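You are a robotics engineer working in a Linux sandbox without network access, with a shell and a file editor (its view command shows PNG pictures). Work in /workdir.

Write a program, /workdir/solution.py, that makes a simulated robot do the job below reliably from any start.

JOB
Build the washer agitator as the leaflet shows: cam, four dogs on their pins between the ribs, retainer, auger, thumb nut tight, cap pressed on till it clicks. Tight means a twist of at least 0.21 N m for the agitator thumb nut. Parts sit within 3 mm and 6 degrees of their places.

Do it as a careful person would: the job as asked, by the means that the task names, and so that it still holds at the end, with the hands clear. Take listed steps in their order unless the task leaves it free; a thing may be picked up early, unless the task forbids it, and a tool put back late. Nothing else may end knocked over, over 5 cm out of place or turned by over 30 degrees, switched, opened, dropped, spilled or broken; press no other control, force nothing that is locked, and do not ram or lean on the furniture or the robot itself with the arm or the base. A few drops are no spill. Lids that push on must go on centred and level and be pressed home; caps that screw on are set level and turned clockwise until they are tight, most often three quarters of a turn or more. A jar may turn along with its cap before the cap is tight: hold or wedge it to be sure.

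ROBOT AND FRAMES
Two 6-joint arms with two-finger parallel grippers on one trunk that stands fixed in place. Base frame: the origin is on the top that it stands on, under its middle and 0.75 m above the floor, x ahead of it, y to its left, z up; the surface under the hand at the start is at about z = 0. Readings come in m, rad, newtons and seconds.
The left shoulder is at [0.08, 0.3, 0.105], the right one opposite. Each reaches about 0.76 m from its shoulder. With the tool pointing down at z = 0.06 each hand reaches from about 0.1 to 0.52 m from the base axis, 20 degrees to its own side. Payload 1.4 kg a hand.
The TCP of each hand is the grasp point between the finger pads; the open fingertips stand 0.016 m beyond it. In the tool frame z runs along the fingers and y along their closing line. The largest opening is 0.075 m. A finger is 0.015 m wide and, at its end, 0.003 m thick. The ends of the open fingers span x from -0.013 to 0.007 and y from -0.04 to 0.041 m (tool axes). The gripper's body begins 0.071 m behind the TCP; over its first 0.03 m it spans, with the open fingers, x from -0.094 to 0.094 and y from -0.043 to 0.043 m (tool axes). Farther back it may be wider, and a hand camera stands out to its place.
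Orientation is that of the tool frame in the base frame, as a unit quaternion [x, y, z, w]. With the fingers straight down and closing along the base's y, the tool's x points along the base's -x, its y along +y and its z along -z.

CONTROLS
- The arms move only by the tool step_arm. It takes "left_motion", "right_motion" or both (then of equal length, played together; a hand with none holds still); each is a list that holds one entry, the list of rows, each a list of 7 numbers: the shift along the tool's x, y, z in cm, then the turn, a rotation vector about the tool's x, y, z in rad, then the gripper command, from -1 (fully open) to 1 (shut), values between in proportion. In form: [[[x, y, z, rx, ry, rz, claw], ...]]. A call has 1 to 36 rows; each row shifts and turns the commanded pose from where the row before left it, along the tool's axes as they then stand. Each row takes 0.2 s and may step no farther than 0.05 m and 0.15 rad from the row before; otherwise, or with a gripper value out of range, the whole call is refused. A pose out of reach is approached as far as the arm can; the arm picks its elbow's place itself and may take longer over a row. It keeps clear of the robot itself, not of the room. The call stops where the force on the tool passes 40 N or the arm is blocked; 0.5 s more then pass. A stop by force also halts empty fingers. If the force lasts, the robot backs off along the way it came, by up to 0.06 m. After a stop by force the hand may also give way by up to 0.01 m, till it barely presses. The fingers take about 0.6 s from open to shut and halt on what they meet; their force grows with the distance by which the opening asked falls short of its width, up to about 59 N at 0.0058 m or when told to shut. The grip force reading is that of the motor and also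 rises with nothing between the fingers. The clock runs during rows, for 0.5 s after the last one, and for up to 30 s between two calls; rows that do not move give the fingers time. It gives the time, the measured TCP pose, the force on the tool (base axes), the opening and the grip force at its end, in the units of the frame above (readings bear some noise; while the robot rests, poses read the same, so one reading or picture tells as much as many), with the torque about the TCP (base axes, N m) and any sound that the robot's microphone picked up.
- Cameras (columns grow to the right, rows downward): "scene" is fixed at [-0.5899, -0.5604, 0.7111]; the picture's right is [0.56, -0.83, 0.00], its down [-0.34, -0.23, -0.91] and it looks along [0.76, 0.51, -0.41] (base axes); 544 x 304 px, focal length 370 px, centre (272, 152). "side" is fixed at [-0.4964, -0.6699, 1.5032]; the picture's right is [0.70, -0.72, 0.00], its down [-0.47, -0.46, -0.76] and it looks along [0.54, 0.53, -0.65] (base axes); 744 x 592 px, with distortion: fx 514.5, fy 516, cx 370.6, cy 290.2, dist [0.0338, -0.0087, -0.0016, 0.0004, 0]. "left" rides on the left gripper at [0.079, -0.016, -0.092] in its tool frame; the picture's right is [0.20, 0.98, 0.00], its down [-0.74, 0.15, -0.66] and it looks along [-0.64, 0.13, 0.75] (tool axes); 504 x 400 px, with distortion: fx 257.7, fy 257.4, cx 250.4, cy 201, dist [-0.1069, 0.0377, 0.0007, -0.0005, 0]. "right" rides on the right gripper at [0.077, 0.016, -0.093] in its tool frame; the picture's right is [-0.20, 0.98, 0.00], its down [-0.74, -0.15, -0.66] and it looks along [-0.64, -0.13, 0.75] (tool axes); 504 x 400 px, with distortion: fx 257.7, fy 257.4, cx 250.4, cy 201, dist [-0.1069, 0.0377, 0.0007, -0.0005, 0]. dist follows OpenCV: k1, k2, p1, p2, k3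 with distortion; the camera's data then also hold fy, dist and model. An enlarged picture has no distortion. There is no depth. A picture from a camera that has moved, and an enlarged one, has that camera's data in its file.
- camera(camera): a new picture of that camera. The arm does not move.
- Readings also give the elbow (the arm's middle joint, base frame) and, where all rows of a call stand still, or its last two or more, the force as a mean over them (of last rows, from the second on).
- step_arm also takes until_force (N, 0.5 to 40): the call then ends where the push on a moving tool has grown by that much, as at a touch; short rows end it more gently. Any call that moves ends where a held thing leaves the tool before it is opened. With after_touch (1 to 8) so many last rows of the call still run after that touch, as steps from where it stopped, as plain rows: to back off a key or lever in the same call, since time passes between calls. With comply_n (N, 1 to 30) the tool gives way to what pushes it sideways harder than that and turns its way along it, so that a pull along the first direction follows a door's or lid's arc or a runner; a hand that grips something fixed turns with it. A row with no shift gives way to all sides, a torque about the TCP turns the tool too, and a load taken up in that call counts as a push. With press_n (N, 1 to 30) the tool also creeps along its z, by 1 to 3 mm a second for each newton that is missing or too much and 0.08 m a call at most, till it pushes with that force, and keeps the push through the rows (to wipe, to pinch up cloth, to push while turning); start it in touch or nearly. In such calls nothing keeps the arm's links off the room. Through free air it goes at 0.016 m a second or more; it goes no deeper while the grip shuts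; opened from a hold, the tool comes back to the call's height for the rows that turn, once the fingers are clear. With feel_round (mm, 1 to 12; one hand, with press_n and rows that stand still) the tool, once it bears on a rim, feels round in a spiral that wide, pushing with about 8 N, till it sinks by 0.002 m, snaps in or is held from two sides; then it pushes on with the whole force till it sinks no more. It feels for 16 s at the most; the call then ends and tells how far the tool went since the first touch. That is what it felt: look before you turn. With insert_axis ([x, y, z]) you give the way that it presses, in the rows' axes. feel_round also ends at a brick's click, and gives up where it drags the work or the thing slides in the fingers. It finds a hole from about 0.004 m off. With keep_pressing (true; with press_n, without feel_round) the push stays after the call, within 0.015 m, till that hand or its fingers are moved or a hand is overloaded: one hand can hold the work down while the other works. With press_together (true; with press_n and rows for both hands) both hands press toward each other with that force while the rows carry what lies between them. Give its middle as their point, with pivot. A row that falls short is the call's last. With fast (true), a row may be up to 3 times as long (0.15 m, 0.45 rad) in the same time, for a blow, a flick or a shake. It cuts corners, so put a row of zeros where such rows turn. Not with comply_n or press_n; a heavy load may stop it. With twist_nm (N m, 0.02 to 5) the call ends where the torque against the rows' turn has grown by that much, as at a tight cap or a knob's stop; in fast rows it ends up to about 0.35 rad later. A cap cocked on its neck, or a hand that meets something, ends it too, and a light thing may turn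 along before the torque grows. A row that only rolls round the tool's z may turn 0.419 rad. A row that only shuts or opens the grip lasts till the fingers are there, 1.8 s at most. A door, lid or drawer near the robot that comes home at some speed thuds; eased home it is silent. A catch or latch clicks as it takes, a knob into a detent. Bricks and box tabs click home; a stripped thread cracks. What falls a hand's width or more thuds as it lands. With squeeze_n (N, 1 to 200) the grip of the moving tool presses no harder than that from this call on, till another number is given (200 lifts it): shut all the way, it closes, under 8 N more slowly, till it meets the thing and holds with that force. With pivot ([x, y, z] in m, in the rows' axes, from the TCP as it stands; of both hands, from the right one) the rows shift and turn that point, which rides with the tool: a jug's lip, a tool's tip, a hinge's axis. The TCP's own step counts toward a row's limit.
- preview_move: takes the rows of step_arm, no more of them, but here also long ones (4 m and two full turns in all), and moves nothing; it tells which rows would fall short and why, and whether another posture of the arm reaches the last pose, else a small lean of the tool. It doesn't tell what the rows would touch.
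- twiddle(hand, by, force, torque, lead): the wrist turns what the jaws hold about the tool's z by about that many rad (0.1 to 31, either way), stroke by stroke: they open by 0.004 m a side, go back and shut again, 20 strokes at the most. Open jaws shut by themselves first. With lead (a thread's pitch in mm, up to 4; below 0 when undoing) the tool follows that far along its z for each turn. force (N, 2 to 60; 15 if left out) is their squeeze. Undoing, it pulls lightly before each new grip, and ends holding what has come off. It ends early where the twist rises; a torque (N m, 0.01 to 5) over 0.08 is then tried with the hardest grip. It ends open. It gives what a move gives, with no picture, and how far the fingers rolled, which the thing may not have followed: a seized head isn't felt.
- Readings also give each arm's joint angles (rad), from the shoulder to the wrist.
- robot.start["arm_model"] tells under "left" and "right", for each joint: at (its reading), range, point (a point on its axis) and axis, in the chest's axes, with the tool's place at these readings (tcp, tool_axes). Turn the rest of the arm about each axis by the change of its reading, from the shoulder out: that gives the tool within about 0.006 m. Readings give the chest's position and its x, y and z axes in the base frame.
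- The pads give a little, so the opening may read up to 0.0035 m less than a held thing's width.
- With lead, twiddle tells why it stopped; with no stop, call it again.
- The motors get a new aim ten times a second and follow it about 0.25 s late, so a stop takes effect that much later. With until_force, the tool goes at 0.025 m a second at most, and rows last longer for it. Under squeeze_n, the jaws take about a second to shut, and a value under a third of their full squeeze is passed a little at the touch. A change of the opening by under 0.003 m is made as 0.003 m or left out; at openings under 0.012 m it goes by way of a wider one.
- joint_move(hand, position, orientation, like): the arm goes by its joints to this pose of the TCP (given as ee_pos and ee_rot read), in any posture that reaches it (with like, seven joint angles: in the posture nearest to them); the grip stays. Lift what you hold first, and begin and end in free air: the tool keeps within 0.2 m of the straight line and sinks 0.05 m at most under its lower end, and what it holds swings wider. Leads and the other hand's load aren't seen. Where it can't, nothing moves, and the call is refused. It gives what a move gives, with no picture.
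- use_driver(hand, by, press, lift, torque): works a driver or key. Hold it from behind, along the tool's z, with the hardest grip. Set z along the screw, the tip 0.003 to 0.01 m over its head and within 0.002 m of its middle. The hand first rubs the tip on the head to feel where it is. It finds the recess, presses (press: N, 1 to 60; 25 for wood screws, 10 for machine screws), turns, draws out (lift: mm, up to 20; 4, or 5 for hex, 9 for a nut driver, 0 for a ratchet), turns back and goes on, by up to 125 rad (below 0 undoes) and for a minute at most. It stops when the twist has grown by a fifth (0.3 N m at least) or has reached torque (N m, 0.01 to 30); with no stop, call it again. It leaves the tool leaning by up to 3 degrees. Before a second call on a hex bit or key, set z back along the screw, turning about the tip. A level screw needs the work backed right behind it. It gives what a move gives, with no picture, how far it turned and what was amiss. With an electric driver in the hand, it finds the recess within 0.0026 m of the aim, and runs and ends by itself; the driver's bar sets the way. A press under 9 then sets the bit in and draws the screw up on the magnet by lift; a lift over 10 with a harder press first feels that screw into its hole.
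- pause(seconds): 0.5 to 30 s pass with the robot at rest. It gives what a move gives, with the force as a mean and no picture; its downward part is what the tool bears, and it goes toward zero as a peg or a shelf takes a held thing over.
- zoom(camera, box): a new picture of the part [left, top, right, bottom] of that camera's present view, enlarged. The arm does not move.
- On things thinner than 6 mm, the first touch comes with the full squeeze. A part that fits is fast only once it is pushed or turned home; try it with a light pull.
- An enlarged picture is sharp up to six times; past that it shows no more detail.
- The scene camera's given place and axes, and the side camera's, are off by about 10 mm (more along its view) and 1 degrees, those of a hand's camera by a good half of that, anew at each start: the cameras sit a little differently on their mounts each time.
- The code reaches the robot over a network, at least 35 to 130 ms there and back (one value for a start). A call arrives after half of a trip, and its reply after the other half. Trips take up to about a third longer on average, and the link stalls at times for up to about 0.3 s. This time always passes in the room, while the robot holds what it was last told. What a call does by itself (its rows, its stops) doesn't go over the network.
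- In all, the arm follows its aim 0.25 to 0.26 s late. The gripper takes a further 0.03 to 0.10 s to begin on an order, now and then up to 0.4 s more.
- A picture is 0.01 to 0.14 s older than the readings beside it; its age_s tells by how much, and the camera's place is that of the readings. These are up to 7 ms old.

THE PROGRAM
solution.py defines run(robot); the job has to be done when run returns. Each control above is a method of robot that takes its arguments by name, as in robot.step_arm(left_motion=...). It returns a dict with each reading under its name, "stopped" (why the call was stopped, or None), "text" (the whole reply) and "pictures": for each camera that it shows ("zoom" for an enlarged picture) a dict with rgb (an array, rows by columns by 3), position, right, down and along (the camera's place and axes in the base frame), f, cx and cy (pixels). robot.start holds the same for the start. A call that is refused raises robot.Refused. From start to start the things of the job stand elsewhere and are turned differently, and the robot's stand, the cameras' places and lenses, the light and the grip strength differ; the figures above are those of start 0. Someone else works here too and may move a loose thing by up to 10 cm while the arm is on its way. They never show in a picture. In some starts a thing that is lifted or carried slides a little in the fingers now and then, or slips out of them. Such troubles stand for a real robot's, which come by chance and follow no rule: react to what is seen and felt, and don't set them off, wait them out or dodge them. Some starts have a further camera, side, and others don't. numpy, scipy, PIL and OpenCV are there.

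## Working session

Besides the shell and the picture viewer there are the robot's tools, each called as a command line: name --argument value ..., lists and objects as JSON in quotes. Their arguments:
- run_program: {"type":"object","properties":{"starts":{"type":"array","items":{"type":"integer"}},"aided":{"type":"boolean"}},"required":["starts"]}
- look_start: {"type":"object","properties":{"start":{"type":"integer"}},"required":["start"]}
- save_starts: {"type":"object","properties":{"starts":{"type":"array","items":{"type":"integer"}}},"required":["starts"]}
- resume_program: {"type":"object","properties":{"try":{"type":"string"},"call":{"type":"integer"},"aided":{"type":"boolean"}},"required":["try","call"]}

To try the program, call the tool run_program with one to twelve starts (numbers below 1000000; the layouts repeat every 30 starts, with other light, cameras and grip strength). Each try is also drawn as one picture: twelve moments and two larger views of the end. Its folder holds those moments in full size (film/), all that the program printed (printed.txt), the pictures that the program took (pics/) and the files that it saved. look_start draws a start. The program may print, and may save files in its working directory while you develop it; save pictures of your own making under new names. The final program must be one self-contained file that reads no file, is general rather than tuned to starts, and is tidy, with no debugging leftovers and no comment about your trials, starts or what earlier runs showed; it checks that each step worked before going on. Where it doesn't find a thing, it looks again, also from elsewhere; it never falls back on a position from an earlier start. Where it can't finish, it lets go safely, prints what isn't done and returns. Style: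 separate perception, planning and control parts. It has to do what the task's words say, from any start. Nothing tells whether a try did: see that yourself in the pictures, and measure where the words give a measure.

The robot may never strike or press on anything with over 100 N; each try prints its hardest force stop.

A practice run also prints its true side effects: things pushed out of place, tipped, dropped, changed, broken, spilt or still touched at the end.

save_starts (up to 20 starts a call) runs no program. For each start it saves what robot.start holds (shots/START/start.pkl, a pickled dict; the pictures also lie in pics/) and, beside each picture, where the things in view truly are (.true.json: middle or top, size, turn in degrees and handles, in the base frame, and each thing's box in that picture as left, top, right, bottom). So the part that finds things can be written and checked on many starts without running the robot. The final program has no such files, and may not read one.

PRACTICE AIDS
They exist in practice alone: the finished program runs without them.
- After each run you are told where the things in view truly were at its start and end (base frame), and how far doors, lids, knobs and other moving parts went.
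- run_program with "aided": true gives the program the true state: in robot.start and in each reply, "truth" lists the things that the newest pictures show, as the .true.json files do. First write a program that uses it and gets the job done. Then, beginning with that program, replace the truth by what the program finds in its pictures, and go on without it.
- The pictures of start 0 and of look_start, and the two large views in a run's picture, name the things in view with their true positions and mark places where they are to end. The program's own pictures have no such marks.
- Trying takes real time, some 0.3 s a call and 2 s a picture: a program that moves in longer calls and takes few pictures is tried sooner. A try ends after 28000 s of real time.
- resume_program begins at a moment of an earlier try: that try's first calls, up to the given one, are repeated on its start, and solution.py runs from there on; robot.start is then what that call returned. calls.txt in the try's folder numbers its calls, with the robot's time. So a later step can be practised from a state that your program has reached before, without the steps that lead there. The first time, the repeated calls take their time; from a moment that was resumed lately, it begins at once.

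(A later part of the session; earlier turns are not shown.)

```bash
cd /workdir && cat src/40_model.py src/50_planning.py
```

```text
# ======================================================================================
# Perception: where the hand truly is
# ======================================================================================

JOINTS = [0, 1, 3, 4, 5, 6]  # the readings that belong to real joints
ELBOW_FOLD = 2.19  # folded farther, the hand meets the upper arm


class ArmModel:
    """An arm's kinematics, as its readings have them and as its camera shows them to be."""
    DOUBT = np.r_[0.01, 0.015, 0.025, 0.045, 0.045, 0.045, [1.5 * MM] * 3, [0.008] * 3]

    def __init__(self, start, hand):
        given = start["arm_model"][hand]
        chest = np.array(start["chest position"])
        self.home, self.limits = np.array(given["at"])[JOINTS], np.array(given["range"])[JOINTS]
        self.limits[2, 1] = ELBOW_FOLD
        self.points, self.axes = np.array(given["point"])[JOINTS] + chest, unit(np.array(given["axis"])[JOINTS])
        self.home_tool = frame(given["tcp"] + chest, Rotation.from_matrix(np.transpose(given["tool_axes"])).as_rotvec())
        self.errors = np.zeros(12)  # the joints' zero errors, then the tool's shift and turn on the wrist
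        self.sightings = []

    def chain(self, joints):
        """For rows of joint angles: the tool's poses, and each joint's point and axis."""
        moved = np.tile(np.eye(4), (len(joints), 1, 1))
        points, axes = [], []
        for point, axis, angles in zip(self.points, self.axes, (joints - self.home).T):
            points.append(moved[:, :3, :3] @ point + moved[:, :3, 3])
            axes.append(moved[:, :3, :3] @ axis)
            link = np.tile(np.eye(4), (len(joints), 1, 1))
            link[:, :3, :3] = Rotation.from_rotvec(angles[:, None] * axis).as_matrix()
            link[:, :3, 3] = point - link[:, :3, :3] @ point
            moved = moved @ link
        return moved @ self.home_tool, np.stack(points, 1), np.stack(axes, 1)

    def read_poses(self, joints):
        return self.chain(joints)[0]

    def true_poses(self, joints, errors=None):
        errors = self.errors if errors is None else errors
        return self.chain(joints + errors[:6])[0] @ frame(errors[6:9], errors[9:])

    def corrected(self, joints, poses, errors=None):
        """The true poses that go with these joint and pose readings."""
        return self.true_poses(joints, errors) @ inverse(self.read_poses(joints)) @ poses

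    def azimuth(self, points):
        return np.arctan2(*(points[..., :2] - self.points[0, :2]).T[::-1])

    def solve(self, poses):
        """Joint readings that truly give these poses, and how far they stay from their limits (< 0: no way)."""
        goals = poses @ inverse(frame(self.errors[6:9], self.errors[9:]))
        joints = np.tile((0, 0.3, 1.5, 1.3, np.pi / 2, 0), (len(goals), 1))
        joints[:, 0] = self.azimuth(goals[:, :3, 3])
        joints[:, 5] = (joints[:, 0] - np.arctan2(goals[:, 1, 0], goals[:, 0, 0])) % (2 * np.pi) - np.pi
        for _ in range(14):
            reached, points, axes = self.chain(joints)
            miss = offset(goals, reached) * (1, 1, 1, 0.2, 0.2, 0.2)
            rates = np.concatenate([np.cross(axes, reached[:, None, :3, 3] - points), 0.2 * axes], 2)
            step = np.linalg.solve(rates @ rates.transpose(0, 2, 1) + 1e-5 * np.eye(6), rates @ miss[..., None])[..., 0]
            joints += step / np.maximum(1, 2 * np.abs(step).max(1, keepdims=True))
        joints -= self.errors[:6]
        room = np.minimum(joints - self.limits[:, 0], self.limits[:, 1] - joints).min(1)
        return joints, np.where(norm(miss) < 0.2 * MM, room, -1)

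    def learn(self, joints, pose, fit, landmark):
        """Adds a sighting of an upright landmark (fit, in the tool's frame) and estimates the errors anew."""
        doubt = inverse(fit.information + np.eye(6)) + np.diag([0.5 * MM] * 3 + [0.004] * 3) ** 2
        self.sightings.append((joints, pose, fit.pose, np.linalg.cholesky(inverse(doubt)).T, landmark))
        joints, poses, seen, weights, landmarks = zip(*self.sightings)
        joints, poses, seen, weights = map(np.array, (joints, poses, seen, weights))
        distinct = list(dict.fromkeys(landmarks))
        which = [distinct.index(landmark) for landmark in landmarks]

        def places(unknowns):
            return np.array([nudge(landmark.pose, np.r_[x, y, 0, 0, 0, yaw])
                             for landmark, (x, y, yaw) in zip(distinct, unknowns[12:].reshape(-1, 3))])

        def misfit(unknowns):
            expected = inverse(self.corrected(joints, poses, unknowns[:12])) @ places(unknowns)[which]
            return np.r_[(weights @ offset(expected, seen)[..., None]).ravel(), unknowns[:12] / self.DOUBT]

        best = least_squares(misfit, np.r_[self.errors, np.zeros(3 * len(distinct))], loss="soft_l1", f_scale=2,
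                             x_scale=0.01).x
        self.errors = best[:12]
        for landmark, place in zip(distinct, places(best)):
            landmark.pose = place


# ======================================================================================
# Planning
# ======================================================================================

FAR_EDGE = 0.44  # the hands avoid the back of the table, where the leaflet and other tall things stand
MAST = (0, 0, 0.06, 0, 1)  # a cylinder: x, y, radius, bottom, top
JOINT_ROOM = 0.03
JOINT_SWEEP = (1, 1, 1, 0.6, 0.6, 0.4)  # how far each joint moves the hand, in proportion
HOVER = 35 * MM
GAPE = 15 * MM  # how much wider than a part the fingers open to take it,
RELEASE = 8 * MM  # and to let it go


def symmetries(kind):
    return ANY_TURN[::max(1, kind.period // 15)]


def cylinders(things):
    rows = [MAST]
    for thing in things:
        for x, y, radius, bottom, top in np.array(thing.kind.bulk) * MM:
            low, high = apply(thing.pose, [(x, y, bottom), (x, y, top)])
            lean = radius * np.sin(tilt_of(thing.pose))
            rows.append((*(low + high)[:2] / 2, radius + norm((high - low)[:2]) / 2,
                         min(low[2], high[2]) - lean, max(low[2], high[2]) + lean))
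    return np.array(rows)


def skin(kind):
    """Points over a part's surface."""
    rings = []
    for x, y, radius, bottom, top in np.array(kind.bulk) * MM:
        rings += [ring(r, bottom, 6 + int(r / 0.0015)) + (x, y, 0) for r in np.arange(radius, 0, -0.012)]
        rings.append(ring(radius, top, 6 + int(radius / 0.0015)) + (x, y, 0))
    return np.vstack(rings)


def hand_points(opening, lens):
    """Points over the fingers, the palm, the wrist and the camera, in the tool's frame."""
    heights, backs, thicknesses = np.array(FINGER_SECTIONS[::-1]).T
    finger = [(x, y, z) for z in np.linspace(16, -57, 9) for y in (0, np.interp(z, heights, thicknesses))
              for x in np.linspace(np.interp(z, heights, backs), 6, 2 + int((16 - z) / 9))]
    palm = grid(np.linspace(*PALM[0], 9), np.linspace(*PALM[1], 8), PALM[2][1:])
    wrist = [ring(34, z, 10) - (44, 0, 0) for z in (-90, -130, -170, -210)]
    camera = lens / MM + (9, 0, -9) + np.vstack([22 * unit(grid(*[(-1, 0, 1)] * 3)), [(-35, 0, -8), (-60, 0, -10)]])
    return np.vstack([*both_fingers(finger, opening), palm, *wrist, camera]) * MM


def clearance(poses, points, obstacles):
    """For each pose, the least distance from the points that it carries to the obstacles."""
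    placed = apply(poses, points).astype(np.float32)
    least = np.full(len(poses), 0.1)
    low, high = placed.min((0, 1)) - 0.03, placed.max((0, 1)) + 0.03
    for x, y, radius, bottom, top in obstacles:
        if low[0] - radius < x < high[0] + radius and low[1] - radius < y < high[1] + radius and top > low[2]:
            beside = np.hypot(placed[..., 0] - x, placed[..., 1] - y) - radius
            least = np.minimum(least, np.maximum(beside, np.abs(placed[..., 2] - (top + bottom) / 2)
                                                 - (top - bottom) / 2).min(1))
    return least


def joint_line(start, end):
    return np.linspace(start, end, 2 + int(np.abs((end - start) * JOINT_SWEEP).max() / 0.03))


def shortest_way(stops, is_free, budget=400):
    """Joint angles from the first stop to the second by way of others; lines are checked only when needed."""
    lengths = norm((stops[:, None] - stops) * JOINT_SWEEP) + 0.05
    ways, queue = {0: stops[:1]}, []

    def leave(stop, cost):
        for other in range(len(stops)):
            so_far = cost + lengths[stop, other]
            heapq.heappush(queue, (so_far + 1.5 * lengths[other, 1], so_far, stop, other))

    leave(0, 0)
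    while queue and budget and 1 not in ways:
        _, cost, last, stop = heapq.heappop(queue)
        if stop not in ways:
            budget -= 1
            line = joint_line(stops[last], stops[stop])
            if is_free(line):
                ways[stop] = np.vstack([ways[last], line[1:]])
                leave(stop, cost)
    return ways.get(1)


class Planner:
    """Chooses poses and ways for one arm."""

    def __init__(self, model, mount):
        self.model, self.mount = model, mount
        self.random = np.random.default_rng(0)

    def body(self, opening, load=None):
        points = hand_points(opening, self.mount[:3, 3])
        return points if load is None else np.vstack([points, apply(load.pose, skin(load.kind))])

    def merit(self, poses, body, obstacles, lift=0.0, least=2 * MM):
        """How good it is to have the hand at each pose and up to lift over it; -inf where it cannot be."""
        joints, room = self.model.solve(poses)
        if lift:
            room = np.minimum(room, self.model.solve(raised(poses, lift))[1])
        merit = np.full(len(poses), -np.inf)
        ok = room > JOINT_ROOM
        if ok.any():
            clear = clearance(poses[ok], body, obstacles)
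            if lift:
                clear = np.minimum(clear, clearance(raised(poses[ok], lift / 2), body, obstacles))
            placed = apply(poses[ok], body)
            bulky = placed[:, body[:, 2] < -0.05, 2].min(1) > 0.025
            beyond = np.maximum(placed[..., 0].max(1) - FAR_EDGE, 0)
            merit[ok] = np.where((clear > least) & bulky, np.minimum(room[ok] / 0.15, 1) + np.minimum(clear / 0.01, 1)
                                 - beyond / 0.02 - 0.1 * np.abs(joints[ok, 5]), -np.inf)
        return merit

    def viewpoints(self, point, distances, body, obstacles):
        """Poses from which the camera sees a point clear of the fingers, the best first."""
        sight = self.mount[:3, :3] @ unit(np.array([0, -0.27, 1]))
        azimuth = self.model.azimuth(point)
        poses = np.array([hand_frame(point, azimuth + heading * DEG, pitch * DEG) @ frame(-self.mount[:3, 3] - far * sight)
                          for heading, pitch, far in grid(range(-120, 121, 20), range(-10, 41, 10), distances)])
        merit = self.merit(poses, body, obstacles, least=20 * MM) - 0.5 * norm(poses[:, :2, 2])
        merit[poses[:, 2, 3] < 0.06] = -np.inf
        return poses[np.argsort(-merit)[:np.isfinite(merit).sum()]]

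    def transfer(self, thing, goals, lift, obstacles):
        """The grasp that best suits both taking a thing and having it at one of the goals (and lift over it).

        Gives the merit, the grasp, and the spin of the thing's own frame that goes with it.
        """
        best = (-np.inf, None, None)
        turns = symmetries(thing.kind)
        for grasp in thing.kind.grasps:
            there = self.merit(goals @ grasp.tool, self.body(grasp.width + RELEASE), obstacles, lift).max()
            if there > -np.inf:
                here = self.merit(thing.pose @ turns @ grasp.tool, self.body(grasp.width + GAPE), obstacles, HOVER)
                merit = here.max() + there - norm(grasp.tool[:2, 2])
                best = max(best, (merit, grasp, turns[here.argmax()]), key=lambda option: option[0])
        return best

    def route(self, start, goal, body, obstacles):
        """Joint angles along a short, free way to a pose."""
        (end,), (room,) = self.model.solve(goal[None])
        if room < 0:
            raise Setback("a pose is out of reach")

        def clear(joints):
            poses = self.model.true_poses(joints)
            placed = apply(poses, body)
            return np.minimum.reduce([clearance(poses, body, obstacles), placed[..., 2].min(1) - 0.011,
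                                      FAR_EDGE + 0.05 - placed[..., 0].max(1)])

        def free(joints):
            """The margin narrows toward an end that is itself close to something."""
            margin = (slack + 0.02 * norm(joints[:, None] - (start, end))).min(1)
            return clear(joints) > np.minimum(15 * MM, margin)

        slack = clear(np.array([start, end])) - 2 * MM
        if free(joint_line(start, end)).all():
            return joint_line(start, end)
        for scatter in (0.15, 0.3, 0.45):
            stops = start + np.clip(self.random.uniform(-0.2, 1.2, (250, 1)), 0, 1) * (end - start)
            stops += self.random.normal((0, -0.5, 0, 0, 0, 0), (1, 1, 1, 1, 0.5, 2), stops.shape) * scatter
            stops = np.clip(stops, *(self.model.limits + (0.05, -0.05)).T)
            way = shortest_way(np.vstack([start, end, stops[free(stops)]]),
                               lambda line: free(line[::4]).all() and free(line).all())
            if way is not None:
                return way
        raise Setback("no free way for the arm")
```

```bash
cd /workdir && cat src/20_shapes.py; cat runs/024_start0/printed.txt; grep -n '^==' runs/024_start0/log.txt
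```

```text
# ======================================================================================
# Perception: shapes, given in mm. A piece has edges to look for and may hide other edges.
# ======================================================================================

class Wire:
    """An edge along a chain of corners."""

    def __init__(self, corners):
        self.corners = np.array(corners, float) * MM

    def edges(self, eye, gap):
        """Points about gap apart and the edge's direction at each."""
        sides = np.diff(self.corners, axis=0)
        run = np.r_[0, np.cumsum(norm(sides))]
        count = max(1, round(run[-1] / gap))
        at = (np.arange(count) + 0.5) * run[-1] / count
        side = np.searchsorted(run, at) - 1
        along = unit(sides)[side]
        return self.corners[side] + (at - run[side])[:, None] * along, along

    def hides(self, points, eye):
        return np.zeros(len(points), bool)


class Hull:
    """A convex solid round its corners, without edges of its own."""

    def __init__(self, corners):
        self.planes = ConvexHull(np.array(corners, float) * MM).equations

    def edges(self, eye, gap):
        return np.empty((0, 3)), np.empty((0, 3))

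    def hides(self, points, eye):
        height = points @ self.planes[:, :3].T + self.planes[:, 3] + 0.1 * MM
        climb = (eye - points) @ self.planes[:, :3].T
        crossing = -height / np.where(climb == 0, 1e-12, climb)
        enters = np.where(climb < 0, crossing, 0).max(1)
        return np.maximum(enters, 0) < np.where(climb >= 0, crossing, 1).min(1)


class Lathe:
    """A solid of revolution; its profile (radius, height) runs up the outside."""
    CELL = 0.1 * MM
    RAY_STEPS = np.r_[0.3, 0.6, 1, 1.5, np.arange(2, 20), np.arange(20, 120, 2)] * MM

    def __init__(self, profile, centre=(0, 0, 0), faint=()):
        self.profile = np.array(profile, float) * MM
        self.centre = np.array(centre, float) * MM
        self.circles = [c for i, c in enumerate(self.profile) if c[0] > 0 and i not in faint]
        outline = np.round(self.profile / self.CELL).astype(np.int32) + (0, 1)
        section = cv2.fillPoly(np.zeros(outline.max(0)[::-1] + 3, np.uint8), [outline], 1)
        self.section = cv2.erode(section, np.ones((3, 3), np.uint8)) > 0

    def edges(self, eye, gap):
        points, along = [], []
        for radius, height in self.circles:
            points.append(ring(radius, height, max(12, int(2 * np.pi * radius / gap))))
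            along.append(np.cross(UP, points[-1]) / radius)
        x, y, z = eye - self.centre
        for (r0, z0), (r1, z1) in zip(self.profile, self.profile[1:]):
            if z1 - z0 < 1.5 * MM:
                continue
            grazing = (r0 + (r1 - r0) * (z - z0) / (z1 - z0)) / max(np.hypot(x, y), MM)
            for side in (-1, 1) if abs(grazing) < 1 else ():
                outline = apply(spin(np.arctan2(y, x) + side * np.arccos(grazing)), [(r0, 0, z0), (r1, 0, z1)])
                found = Wire(outline / MM).edges(eye, gap)
                points.append(found[0])
                along.append(found[1])
        return np.vstack(points) + self.centre, np.vstack(along)

    def hides(self, points, eye):
        start, ray = points - self.centre, unit(eye - points)
        near = np.abs(np.cross(start, unit(ray * (1, 1, 0)))[:, 2]) < self.profile[:, 0].max()
        probes = (start[near, None] + ray[near, None] * self.RAY_STEPS[:, None]) / self.CELL
        rows = np.clip(probes[..., 2] + 1.5, 0, self.section.shape[0] - 1).astype(int)
        columns = np.clip(np.hypot(probes[..., 0], probes[..., 1]) + 0.5, 0, self.section.shape[1] - 1).astype(int)
        near[near] = self.section[rows, columns].any(1)
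        return near


def around(corners, angle):
    return apply(spin(angle * DEG), corners)


def base_shape():
    pieces = [Lathe([(0, 13.2), (100, 13.2), (100, 16.7), (49, 32.7), (49, 58), (45.1, 58), (45.1, 70), (43.1, 72),
                     (5, 72), (5, 111.2), (3.75, 112.2), (3.75, 150), (2.5, 151.3), (0, 151.3)])]
    fin = [(95.2, 16.7), (95.2, 31), (72, 47), (48, 55), (48, 30.7)]
    for angle in (45, 135, 225, 315):
        faces = [around([(r, side, z) for r, z in fin], angle) for side in (-1.6, 1.6)]
        pieces += [Hull(np.vstack(faces)), Wire(faces[0][:4]), Wire(faces[1][:4])]
    return pieces


DOG_SEATS = np.array([spin(angle * DEG) @ frame((29 * MM, 0, 6 * MM), 75 * DEG * UP) for angle in (0, 90, 180, 270)])


def by_each_pin(corners):
    """Corners given in a seated dog's frame, in the cam's frame."""
    return apply(DOG_SEATS, np.array(corners) * MM) / MM


def cam_shape():
    pieces = [Lathe([(5.5, 0), (43, 0), (43, 5.2), (42.6, 6), (11, 6), (11, 34.5), (9.5, 36), (5.5, 36)], faint=[0])]
    pieces += [Lathe([(0, 0), (2.6, 0), (2.6, 14.45), (1.6, 15.5), (0, 15.5)], pin) for pin, in by_each_pin([(0, 0, 0)])]
    for y in (-7.9, 7.9):
        for rib in by_each_pin([(10, y - 1, 3.8), (15, y - 1, 3.8), (15, y + 1, 3.8), (10, y + 1, 3.8)]):
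            pieces += [Hull(np.vstack([rib, rib - 4 * UP])), Wire(rib[[0, 1, 2, 3, 0]])]
    return pieces


def dog_shape():
    def tail(z, inset=0):
        return [(4.5, inset - 6.3, z), (20, inset - 4.4, z), (20, 4.4 - inset, z), (4.5, 6.3 - inset, z)]

    low, high, top = tail(1), tail(12.6), tail(14, 1.15)
    return [Lathe([(3.1, 0), (6, 0), (6.8, 0.65), (6.8, 13), (6.05, 14), (4.15, 14), (3.1, 13)], faint=[0, 1]),
            Hull(low + high + top), Wire(low), Wire(high[:2]), Wire(high[2:]), Wire(top),
            Wire([low[1], high[1]]), Wire([low[2], high[2]])]


def retainer_shape():
    return [Lathe([(11.8, 0), (41, 0), (41, 3), (16, 3), (16, 16.2), (15.2, 17), (11.8, 17)])]


def auger_shape():
    turns = np.linspace(0, 1.15, 81)
    flight = np.c_[61 * np.cos(2 * np.pi * turns), 61 * np.sin(2 * np.pi * turns), 6.5 + 30 * turns]
    rims = np.array([flight, flight - 2 * UP])
    blade = np.vstack([rims, rims * (0.75, 0.75, 1)])
    return [Lathe([(0, 0), (49, 0), (49, 46), (26, 64), (26, 76), (23, 76), (23, 82.5), (21.5, 84), (4.5, 84),
                   (4.5, 79), (0, 79)], faint=[9]),
            *map(Wire, rims), *(Hull(np.vstack(blade[:, i:i + 5:2])) for i in range(0, 80, 4))]


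def nut_shape():
    return [Lathe([(0, 0.8), (14, 0.8), (14, 13.95), (13, 15), (0, 15)])]


def cap_shape():
    return [Lathe([(0, 0), (26.25, 0), (26.25, 26), (24.9, 29.1), (0, 31)])]


FULL_OPENING = 75 * MM
FINGER_OUTLINE = [(6.3, 21.4, -46), (6, 7.4, -11.5), (5.7, 2.6, 15.8), (4.9, 0, 15.7), (-6.5, 0, 15.2),
                  (-27.5, 0.4, -10), (-48.5, 2, -33)]
FINGER_SECTIONS = [(16, -6, 3), (-11, -28, 7.5), (-46, -66, 21.5), (-57, -94, 24)]  # z, back edge's x, thickness
PALM = [(-94, 10), (-43, 43), (-90, -57)]


def both_fingers(corners, opening):
    """Corners measured from a pad, placed on either finger."""
    placed = np.array(corners, float) + (0, opening / MM / 2, 0)
    return [placed, placed * (1, -1, 1)]


def hand_cover(opening):
    """What the hand hides from its camera, with a narrow border."""
    sections = [[(x, y, z + 0.7) for x in (6.8, back - 1) for y in (-0.4, thickness + 0.7)]
                for z, back, thickness in FINGER_SECTIONS]
    fingers = [Hull(corners) for a, b in zip(sections, sections[1:]) for corners in both_fingers(a + b, opening)]
    return fingers + [Hull(grid(PALM[0], (-70, 70), PALM[2]))]


c161 Trying to fit dog 1: the dog is not where it was.
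c581 Trying to start the thumb nut: the nut's thread has not taken.
c939 The agitator is built.
3:== c2 find the base t=0 cpu=1
20:== c25 find the parts t=36 cpu=7
38:== c51 fit the cam t=109 cpu=39
60:== c133 fit dog 1 t=199 cpu=52
71:== c161 recover right opening 41.9
92:== c219 fit dog 2 t=321 cpu=77
115:== c286 fit dog 3 t=408 cpu=95
143:== c371 fit dog 4 t=520 cpu=115
166:== c439 fit the retainer t=615 cpu=133
189:== c505 fit the auger t=694 cpu=142
202:== c552 start the thumb nut t=746 cpu=147
215:== c581 recover right opening 26.9
232:== c632 tighten the thumb nut t=866 cpu=158
399:== c884 set the cap on t=1209 cpu=175
413:== c922 press the cap home t=1250 cpu=179
425:== c938 take the hands away t=1273 cpu=181
```

```bash
cd /workdir && sed -n 189,262p runs/024_start0/log.txt | cut -c1-210; echo ...; sed -n 335,398p runs/024_start0/log.txt | grep -v '#' | cut -c1-170
```

```text
== c505 fit the auger t=694 cpu=142
  #120 c508 sight auger 0.79 (341.9 -355.9 6.7 y-95.4 t0.9) d [ 1.2 -1.7  1.7] [-0.6  0.7 -7.5] 0.6s
   c512-513 settle [-0.7 -0.3 -0.2 -3.9  5.9  2.2] lag [0.7 1.2 2.7]
   c514-514 shut 51.2 mm 22 N
  #121 c516 sight_load auger 0.75 (28.9 -1.2 76.0 y-155.3 t153.5) d [ 0.4 -1.2  0.1] [ 1.2 -0.   2.2] 0.2s
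  #122 c518 sight_load auger 0.75 (29.0 -1.1 76.1 y-154.9 t153.5) d [0.  0.1 0.1] [0.1 0.  0.4] 0.2s
  #123 c527 sight_load auger 0.73 (28.9 -1.1 76.1 y-155.2 t153.6) d [-0.1  0.  -0. ] [-0.1 -0.1 -0.2] 0.2s
  #124 c528 sight base 0.76 (235.4 -97.5 0.2 y13.1 t0.1) d [1.1 0.4 0.3] [ 0.1  0.1 -0.2] 0.2s
   c530-534 settle [-0.4 -0.5  0.3  1.2 -0.5 -1.9] lag [-4.3 -5.  -7. ]
   c535-547 lower [-0.2 -0.7  0.2 -5.4  4.3  1.9] lag [-4.1 -3.8  2.5] F [1.  0.4 4.4]
  #125 c551 sight auger 0.75 (235.1 -96.6 58.0 y43.2 t0.2) d [-0.5  0.2  0.1] [0.1 0.1 0.2] 0.2s
  #126 c552 sight base 0.80 (234.5 -97.1 0.1 y13.3 t0.3) d [-0.9  0.4 -0.1] [ 0.3 -0.   0.2] 0.1s
   c551-552 check_seat [ 0.6  0.5 -0.   0.1  0.1 -0. ] base [ 231 -101   76] y102.0 t0; cam [ 231 -101   90] y88.0 t0; dog [ 201 -106   85] y-106.0 t0; dog [225 -70  85] y163.0 t0; dog [ 236 -132   85] y-17.0 t
== c552 start the thumb nut t=746 cpu=147
  #127 c556 sight thumb nut 0.77 (293.6 -451.1 7.0 y-135.1 t0.7) d [-1.1  0.8  0.4] [-0.2  0.7 -0. ] 1.2s
   c560-560 settle [ 0.1 -0.4 -0.1  0.8  5.2 -1.1] lag [1.2 0.3 3. ]
   c561-561 shut 27.2 mm 22 N
  #128 c563 sight_load thumb nut 0.83 (1.7 -0.1 21.5 y179.7 t163.8) d [ 0.2 -0.1  0.1] [ 0.2 -0.1 -0.3] 0.5s
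  #129 c566 sight_load thumb nut 0.80 (1.7 -0.2 21.5 y179.7 t163.8) d [ 0. -0. -0.] [-0.  0.  0.] 0.5s
  #130 c567 sight auger 0.71 (234.9 -96.2 58.0 y41.7 t0.3) d [ 0.4  0.8 -0.1] [ 0.3  0.1 -1.5] 0.4s
  #131 c569 sight_load thumb nut 0.80 (1.7 -0.2 21.4 y179.6 t163.8) d [ 0. -0. -0.] [ 0.  -0.  -0.1] 0.5s
  #132 c570 sight auger 0.71 (234.5 -96.0 57.9 y40.8 t0.4) d [-0.5  0.3 -0.1] [ 0.4  0.1 -0.9] 0.4s
   c572-574 settle [-0.   0.2  0.5  3.3 -3.   0.9] lag [ 0.7  0.1 -0.4]
   c575-578 lower [ 0.7  1.3 -2.2 -3.8  9.9  5.7] lag [-1.4 -2.9  5.8] F [2.7 1.3 6.3]
   c579-579 swing -110 False (230.2 -97.9 171.0 y171.6 t163.2) F [-1.7 -3.3  1.1] T [5. 6. 6.] op 26.7
!! c581 Trying to start the thumb nut: the nut's thread has not taken.
== c581 recover right opening 26.9
  #133 c585 sight_load thumb nut 0.85 (1.7 -0.3 21.3 y179.1 t168.6) d [-0.1 -0.2 -0.2] [ 0.4 -4.8 -0.6] 0.6s
   c587-594 lower [-0.1  0.   0.7 -1.4  8.3 -0.9] lag [ 1.5  0.8 11.3] F [ 0.9 -0.4  8.8]
  #134 c598 sight thumb nut 0.75 (292.6 -451.6 6.8 y74.4 t0.6) d [-1.1 -0.4  0.6] [-0.4  0.3 -0.5] 0.4s
  #135 c600 sight base 0.64 (233.1 -98.4 0.7 y13.3 t0.2) d [-1.4 -1.3  0.7] [0.2 0.2 0. ] 0.3s
  #136 c604 sight thumb nut 0.68 (291.5 -452.6 7.2 y-135.6 t0.6) d [-1.2 -1.   0.3] [-0.2  0.6  0. ] 1.2s
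   c608-608 settle [-0.5 -0.2 -0.   1.4  5.6 -5. ] lag [ 0.9 -0.   3.1]
   c609-609 shut 27.2 mm 21 N
  #137 c611 sight_load thumb nut 0.81 (1.3 -0.1 21.0 y179.8 t163.7) d [ 0.8 -0.1  0.4] [ 0.2 -0.2 -0.4] 0.5s
  #138 c614 sight_load thumb nut 0.80 (1.3 -0.1 21.0 y179.8 t163.8) d [-0.  0. -0.] [-0.  -0.   0.1] 0.5s
  #139 c616 sight auger 0.72 (234.7 -96.2 57.6 y41.0 t0.4) d [ 1.7  1.1 -0.9] [0.3 0.2 0.2] 0.3s
  #140 c619 sight_load thumb nut 0.84 (1.3 -0.1 21.0 y179.8 t163.7) d [ 0. -0. -0.] [ 0.  0. -0.] 0.5s
  #141 c620 sight auger 0.73 (235.0 -96.9 57.7 y41.2 t0.4) d [ 0.2 -0.7  0.1] [0.3 0.2 0.2] 0.3s
   c621-622 settle [ 0.1 -0.3  0.2 -0.9 -0.7  0.2] lag [-0.7  1.4  2.2]
   c623-626 lower [ 0.4  0.8 -2.1  1.6  2.4  0.6] lag [-1.4 -1.3  8.1] F [0.5 0.  6.9]
   c627-627 swing -110 False (230.8 -98.8 168.7 y175.2 t163.6) F [-1.6 -3.8  3.1] T [12. -8.  8.] op 26.9
   c627-629 start_thread (230.8 -98.9 169.3 y175.4 t163.9) [-1.1 -2.8 -8.2]
== c632 tighten the thumb nut t=866 cpu=158
  #142 c635 sight thumb nut 0.73 (235.3 -98.0 148.7 y105.2 t0.4) d [ 0.7 -0.2 -1.2] [0.4 0.1 0.3] 0.4s
   c638-638 settle [-0.2  0.2  0.4  7.8  0.8 -0.3] lag [ 0.8 -1.4 -0.7]
   c639-639 shut 26.9 mm 41 N
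   c640-640 swing -110 False (228.6 -98.2 169.1 y174.7 t162.8) F [-0.5 -1.7 -0.2] T [-18.   9.   7.] op 26.9
  #143 c644 sight thumb nut 0.79 (234.9 -98.3 148.5 y104.9 t0.5) d [-0.4 -0.4 -0.2] [ 0.4  0.1 -0.3] 0.4s
   c645-646 settle [-0.9  0.1  0.3 -1.7 -4.4 -2.3] lag [ 1.4 -1.7 -1.5]
   c647-647 shut 26.7 mm 40 N
   c648-648 swing -110 False (228.9 -98.5 169.6 y174.2 t163.5) F [ 0.  -1.9 -0.5] T [ 4. -1.  8.] op 26.6
  #144 c652 sight thumb nut 0.83 (234.4 -98.0 147.9 y105.2 t0.4) d [-0.5  0.3 -0.6] [0.4 0.2 0.3] 0.4s
   c653-653 settle [-0.1 -0.1  0.5 10.7  1.3  0.8] lag [-0.9  0.  -1.2]
   c654-654 shut 27.0 mm 40 N
   c655-655 swing -110 False (229.3 -98.6 168.9 y174.4 t163.0) F [-1.2 -3.1 -0.6] T [-13.  -1.   5.] op 27.0
  #145 c659 sight thumb nut 0.82 (234.2 -98.1 147.5 y105.2 t0.4) d [-0.3 -0.1 -0.4] [0.4 0.  0. ] 0.5s
   c660-660 settle [-0.5  0.   0.8  4.6 -7.1  4.4] lag [ 0.7 -1.2 -1.8]
   c661-661 shut 26.6 mm 41 N
   c662-662 swing -110 False (229.6 -98.4 167.8 y174.4 t162.9) F [ 0.4 -3.4  0.4] T [5. 5. 3.] op 26.6
  #146 c666 sight thumb nut 0.76 (235.1 -98.3 147.1 y105.2 t0.4) d [ 1.  -0.2 -0.4] [0.4 0.1 0. ] 0.4s
   c667-668 settle [-0.2  0.8  0.1  5.8 -5.5  1.3] lag [ 0.2 -1.7 -2.1]
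   c669-669 shut 26.9 mm 41 N
   c670-670 swing -110 False (228.8 -98.6 168.2 y174.2 t163.5) F [-1.3 -3.7 -0.4] T [ 5. -2.  7.] op 26.9
  #147 c674 sight thumb nut 0.81 (234.8 -98.2 146.9 y105.0 t0.5) d [-0.3  0.1 -0.2] [ 0.5  0.1 -0.1] 0.5s
   c675-676 settle [-0.7 -0.4  0.2 11.3 -4.4 -0.3] lag [ 1.2 -1.  -1.3]
   c677-677 shut 26.6 mm 41 N
   c678-678 swing -110 False (228.6 -98.6 167.9 y174.4 t163.5) F [-1.  -1.1  0.6] T [ 6. -2.  6.] op 26.6
  #148 c682 sight thumb nut 0.80 (234.6 -98.0 146.5 y105.0 t0.4) d [-0.2  0.2 -0.4] [ 0.4  0.2 -0. ] 0.5s
   c683-686 settle [ 0.3 -0.  -0.9 -0.6  0.1 -1.2] lag [ 1.1 -0.5 -0.7]
   c687-687 shut 26.6 mm 41 N
   c688-688 swing -110 False (229.1 -98.8 167.4 y174.9 t162.7) F [-1.  -0.4 -0.5] T [-21.   6.   8.] op 26.6
  #149 c692 sight thumb nut 0.82 (234.8 -98.0 146.0 y105.0 t0.5) d [ 0.2 -0.  -0.4] [0.4 0.2 0. ] 0.4s
   c693-693 settle [-0.4 -0.   0.8 -1.2 -7.6  1.1] lag [-0.2 -0.8 -1.8]
...
   c810-810 swing -110 True (235.4 -101.3 163.7 y-78.3 t162.8) F [-0.4 -1.   0.6] T [  6. -11. -17.] op 26.7
   c811-811 swing -2 False (235.2 -101.2 163.7 y-78.4 t162.9) F [ 2.2  0.5 -0.4] T [-6. 15.  7.] op 26.7
   c812-812 swing -2 False (235.2 -101.2 163.8 y-79.7 t163.2) F [2.  0.  0.2] T [ 1.  9. 25.] op 26.7
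   c813-813 swing -2 False (235.4 -101.1 163.8 y-81.4 t163.0) F [1.8 0.9 0.8] T [-2. 17. 21.] op 26.6
   c814-814 swing -2 False (235.3 -101.0 163.8 y-83.4 t163.0) F [2.5 1.2 2.8] T [-6. 14. 27.] op 26.5
   c815-815 swing -2 False (235.3 -100.6 163.6 y-85.2 t163.0) F [1.8 0.7 1. ] T [ 7. -8. 32.] op 26.5
   c816-816 swing -2 False (235.3 -100.8 163.6 y-86.8 t162.8) F [2.4 1.9 2.6] T [-4. 29. 24.] op 26.5
   c817-817 swing -2 False (235.4 -100.9 163.5 y-88.4 t162.9) F [3.  2.  3.1] T [ 1. -1. 42.] op 26.5
   c818-818 swing -2 False (235.5 -100.9 163.5 y-90.0 t162.8) F [3.  0.5 2. ] T [-4.  4. 42.] op 26.5
   c823-824 settle [ 0.4 -0.4  0.7  7.7 -9.6  1.5] lag [-1.4 -0.4 -2.2]
   c825-825 shut 27.0 mm 40 N
  c826 STOP stopped in row 2 (right hand): the torque grew by the amount asked; the commanded pose is now the measured one
   c826-826 swing -110 True (235.4 -101.3 162.6 y-77.8 t163.0) F [-1.6 -1.8 -0.8] T [  0.  -1. -19.] op 26.7
   c827-827 swing -2 False (235.5 -101.5 162.6 y-78.1 t162.9) F [1.8 0.2 0.5] T [-3. 15. 13.] op 26.7
   c828-828 swing -2 False (235.3 -101.3 162.6 y-79.1 t163.1) F [-0.2 -0.3  0.5] T [ 3.  2. 21.] op 26.7
   c829-829 swing -2 False (235.3 -100.9 162.7 y-81.4 t163.1) F [2.1 0.  0.4] T [ 3.  9. 27.] op 26.6
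   c830-830 swing -2 False (235.6 -101.0 162.7 y-82.8 t163.1) F [1.4 1.4 1.8] T [-3.  6. 29.] op 26.5
   c831-831 swing -2 False (235.5 -101.4 162.8 y-84.5 t163.0) F [1.8 0.  2.3] T [-2. 19. 30.] op 26.6
   c832-832 swing -2 False (235.4 -101.5 162.8 y-86.3 t163.1) F [1.1 0.6 1.3] T [ -4. -10.  33.] op 26.6
   c833-833 swing -2 False (235.6 -101.6 162.8 y-88.3 t163.1) F [2.2 1.9 1.8] T [-2. -1. 36.] op 26.6
   c834-834 swing -2 False (235.4 -101.8 162.8 y-90.1 t163.0) F [2.1 1.  2.7] T [-2. -2. 39.] op 26.6
   c839-839 settle [ 0.   0.4  0.1  7.6 -8.7 -3. ] lag [-0.4 -1.2 -1.3]
   c840-840 shut 26.9 mm 41 N
  c841 STOP stopped in row 2 (right hand): the torque grew by the amount asked; the commanded pose is now the measured one
   c841-841 swing -110 True (235.2 -101.6 163.4 y-77.5 t163.1) F [-0.9 -0.6 -0.8] T [  2.  14. -14.] op 26.7
   c842-842 swing -2 False (235.0 -101.5 163.4 y-77.7 t163.2) F [ 1.9 -0.1  0. ] T [-3. 20.  7.] op 26.7
   c843-843 swing -2 False (235.2 -101.6 163.4 y-79.3 t163.1) F [2.  0.4 1.7] T [-1.  1. 20.] op 26.6
   c844-844 swing -2 False (235.4 -101.5 163.4 y-80.8 t163.0) F [2.2 1.6 2. ] T [-5. 10. 18.] op 26.6
   c845-845 swing -2 False (235.0 -101.1 163.4 y-82.7 t162.8) F [1.9 0.9 2.2] T [-1. 16. 24.] op 26.5
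   c846-846 swing -2 False (234.9 -101.2 163.4 y-84.4 t163.1) F [2.2 0.6 2.4] T [ 1. 17. 31.] op 26.5
   c847-847 swing -2 False (235.3 -101.5 163.4 y-86.1 t163.0) F [3.3 1.5 1.8] T [-1. 15. 36.] op 26.5
   c848-848 swing -2 False (235.3 -101.6 163.4 y-88.0 t163.1) F [3.  1.3 2.2] T [-2.  6. 35.] op 26.5
   c849-849 swing -2 False (235.2 -101.4 163.3 y-89.7 t162.9) F [2.2 1.  2.4] T [ 2. 13. 40.] op 26.5
   c854-853 settle [ 0.4 -0.   0.6 11.7 -7.6  1.3] lag [ 0.4 -1.2 -0.7]
   c854-854 shut 27.0 mm 40 N
  c855 STOP stopped in row 2 (right hand): the torque grew by the amount asked; the commanded pose is now the measured one
   c855-855 swing -110 True (235.5 -101.6 162.7 y-77.8 t163.3) F [-0.3  0.1 -0.7] T [ -3.  -2. -14.] op 26.7
   c856-856 swing -2 False (235.3 -101.6 162.8 y-78.1 t163.4) F [0.6 0.4 0.8] T [-7. 27. 10.] op 26.7
   c857-857 swing -2 False (235.6 -101.7 162.8 y-79.2 t163.4) F [1.1 0.5 2.7] T [-4. 10. 21.] op 26.7
   c858-858 swing -2 False (235.6 -101.4 162.8 y-81.2 t163.4) F [1.8 0.9 2. ] T [  4. -10.  19.] op 26.6
   c859-859 swing -2 False (235.5 -101.1 162.8 y-83.0 t163.3) F [1.9 0.9 1.8] T [-4. 16. 24.] op 26.5
   c860-860 swing -2 False (235.4 -101.2 162.8 y-84.7 t163.4) F [2.4 2.3 2.4] T [-5.  5. 32.] op 26.6
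   c861-861 swing -2 False (235.5 -101.6 162.8 y-86.4 t163.3) F [ 1.4 -0.3  1.1] T [ 2. 17. 40.] op 26.5
   c862-862 swing -2 False (235.2 -101.6 162.9 y-88.2 t163.4) F [2.  0.7 1.9] T [ 6.  0. 41.] op 26.6
   c863-863 swing -2 False (235.3 -101.8 162.9 y-90.3 t163.5) F [2.7 1.8 2.7] T [-1. 11. 40.] op 26.6
   c868-869 settle [-0.7  0.2  0.5 12.8 -5.2 -2.1] lag [-0.5 -0.9 -1.8]
   c870-870 shut 27.0 mm 41 N
  c871 STOP stopped in row 2 (right hand): the torque grew by the amount asked; the commanded pose is now the measured one
   c871-871 swing -110 True (235.8 -101.9 162.6 y-77.3 t163.3) F [-0.5 -1.3  0.1] T [  4.   9. -14.] op 26.7
   c872-872 swing -2 False (236.0 -102.1 162.6 y-77.9 t163.3) F [1.8 1.4 2.3] T [0. 0. 7.] op 26.7
   c873-873 swing -2 False (235.7 -102.0 162.6 y-79.2 t163.4) F [2.1 0.9 1.7] T [-3. 12. 22.] op 26.7
   c874-874 swing -2 False (235.7 -101.9 162.7 y-81.1 t163.4) F [2.1 0.9 1.4] T [ 6.  6. 27.] op 26.7
   c875-875 swing -2 False (235.6 -102.0 162.6 y-82.6 t163.2) F [1.4 1.9 1. ] T [ -2. -13.  23.] op 26.7
   c876-876 swing -2 False (235.4 -102.0 162.6 y-84.4 t163.3) F [2.  1.8 2.6] T [ 6.  0. 34.] op 26.7
   c877-877 swing -2 False (235.7 -102.4 162.5 y-85.9 t163.5) F [0.9 0.7 1.9] T [-5. -5. 34.] op 26.7
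   c878-878 swing -2 False (235.4 -102.4 162.5 y-88.2 t163.7) F [1.1 1.5 2.1] T [  1. -11.  42.] op 26.7
   c879-879 swing -2 False (235.1 -102.2 162.5 y-89.8 t163.6) F [2.7 1.8 3.1] T [ 9.  8. 46.] op 26.7
   c883-884 check_seat [-0.3 -0.4  0.1  0.3 -0.  64.9] base [ 231 -101   76] y102.0 t0; cam [ 231 -101   90] y88.0 t0; dog [ 201 -105   85] y-106.0 t0; dog [226 -69  85] 
```

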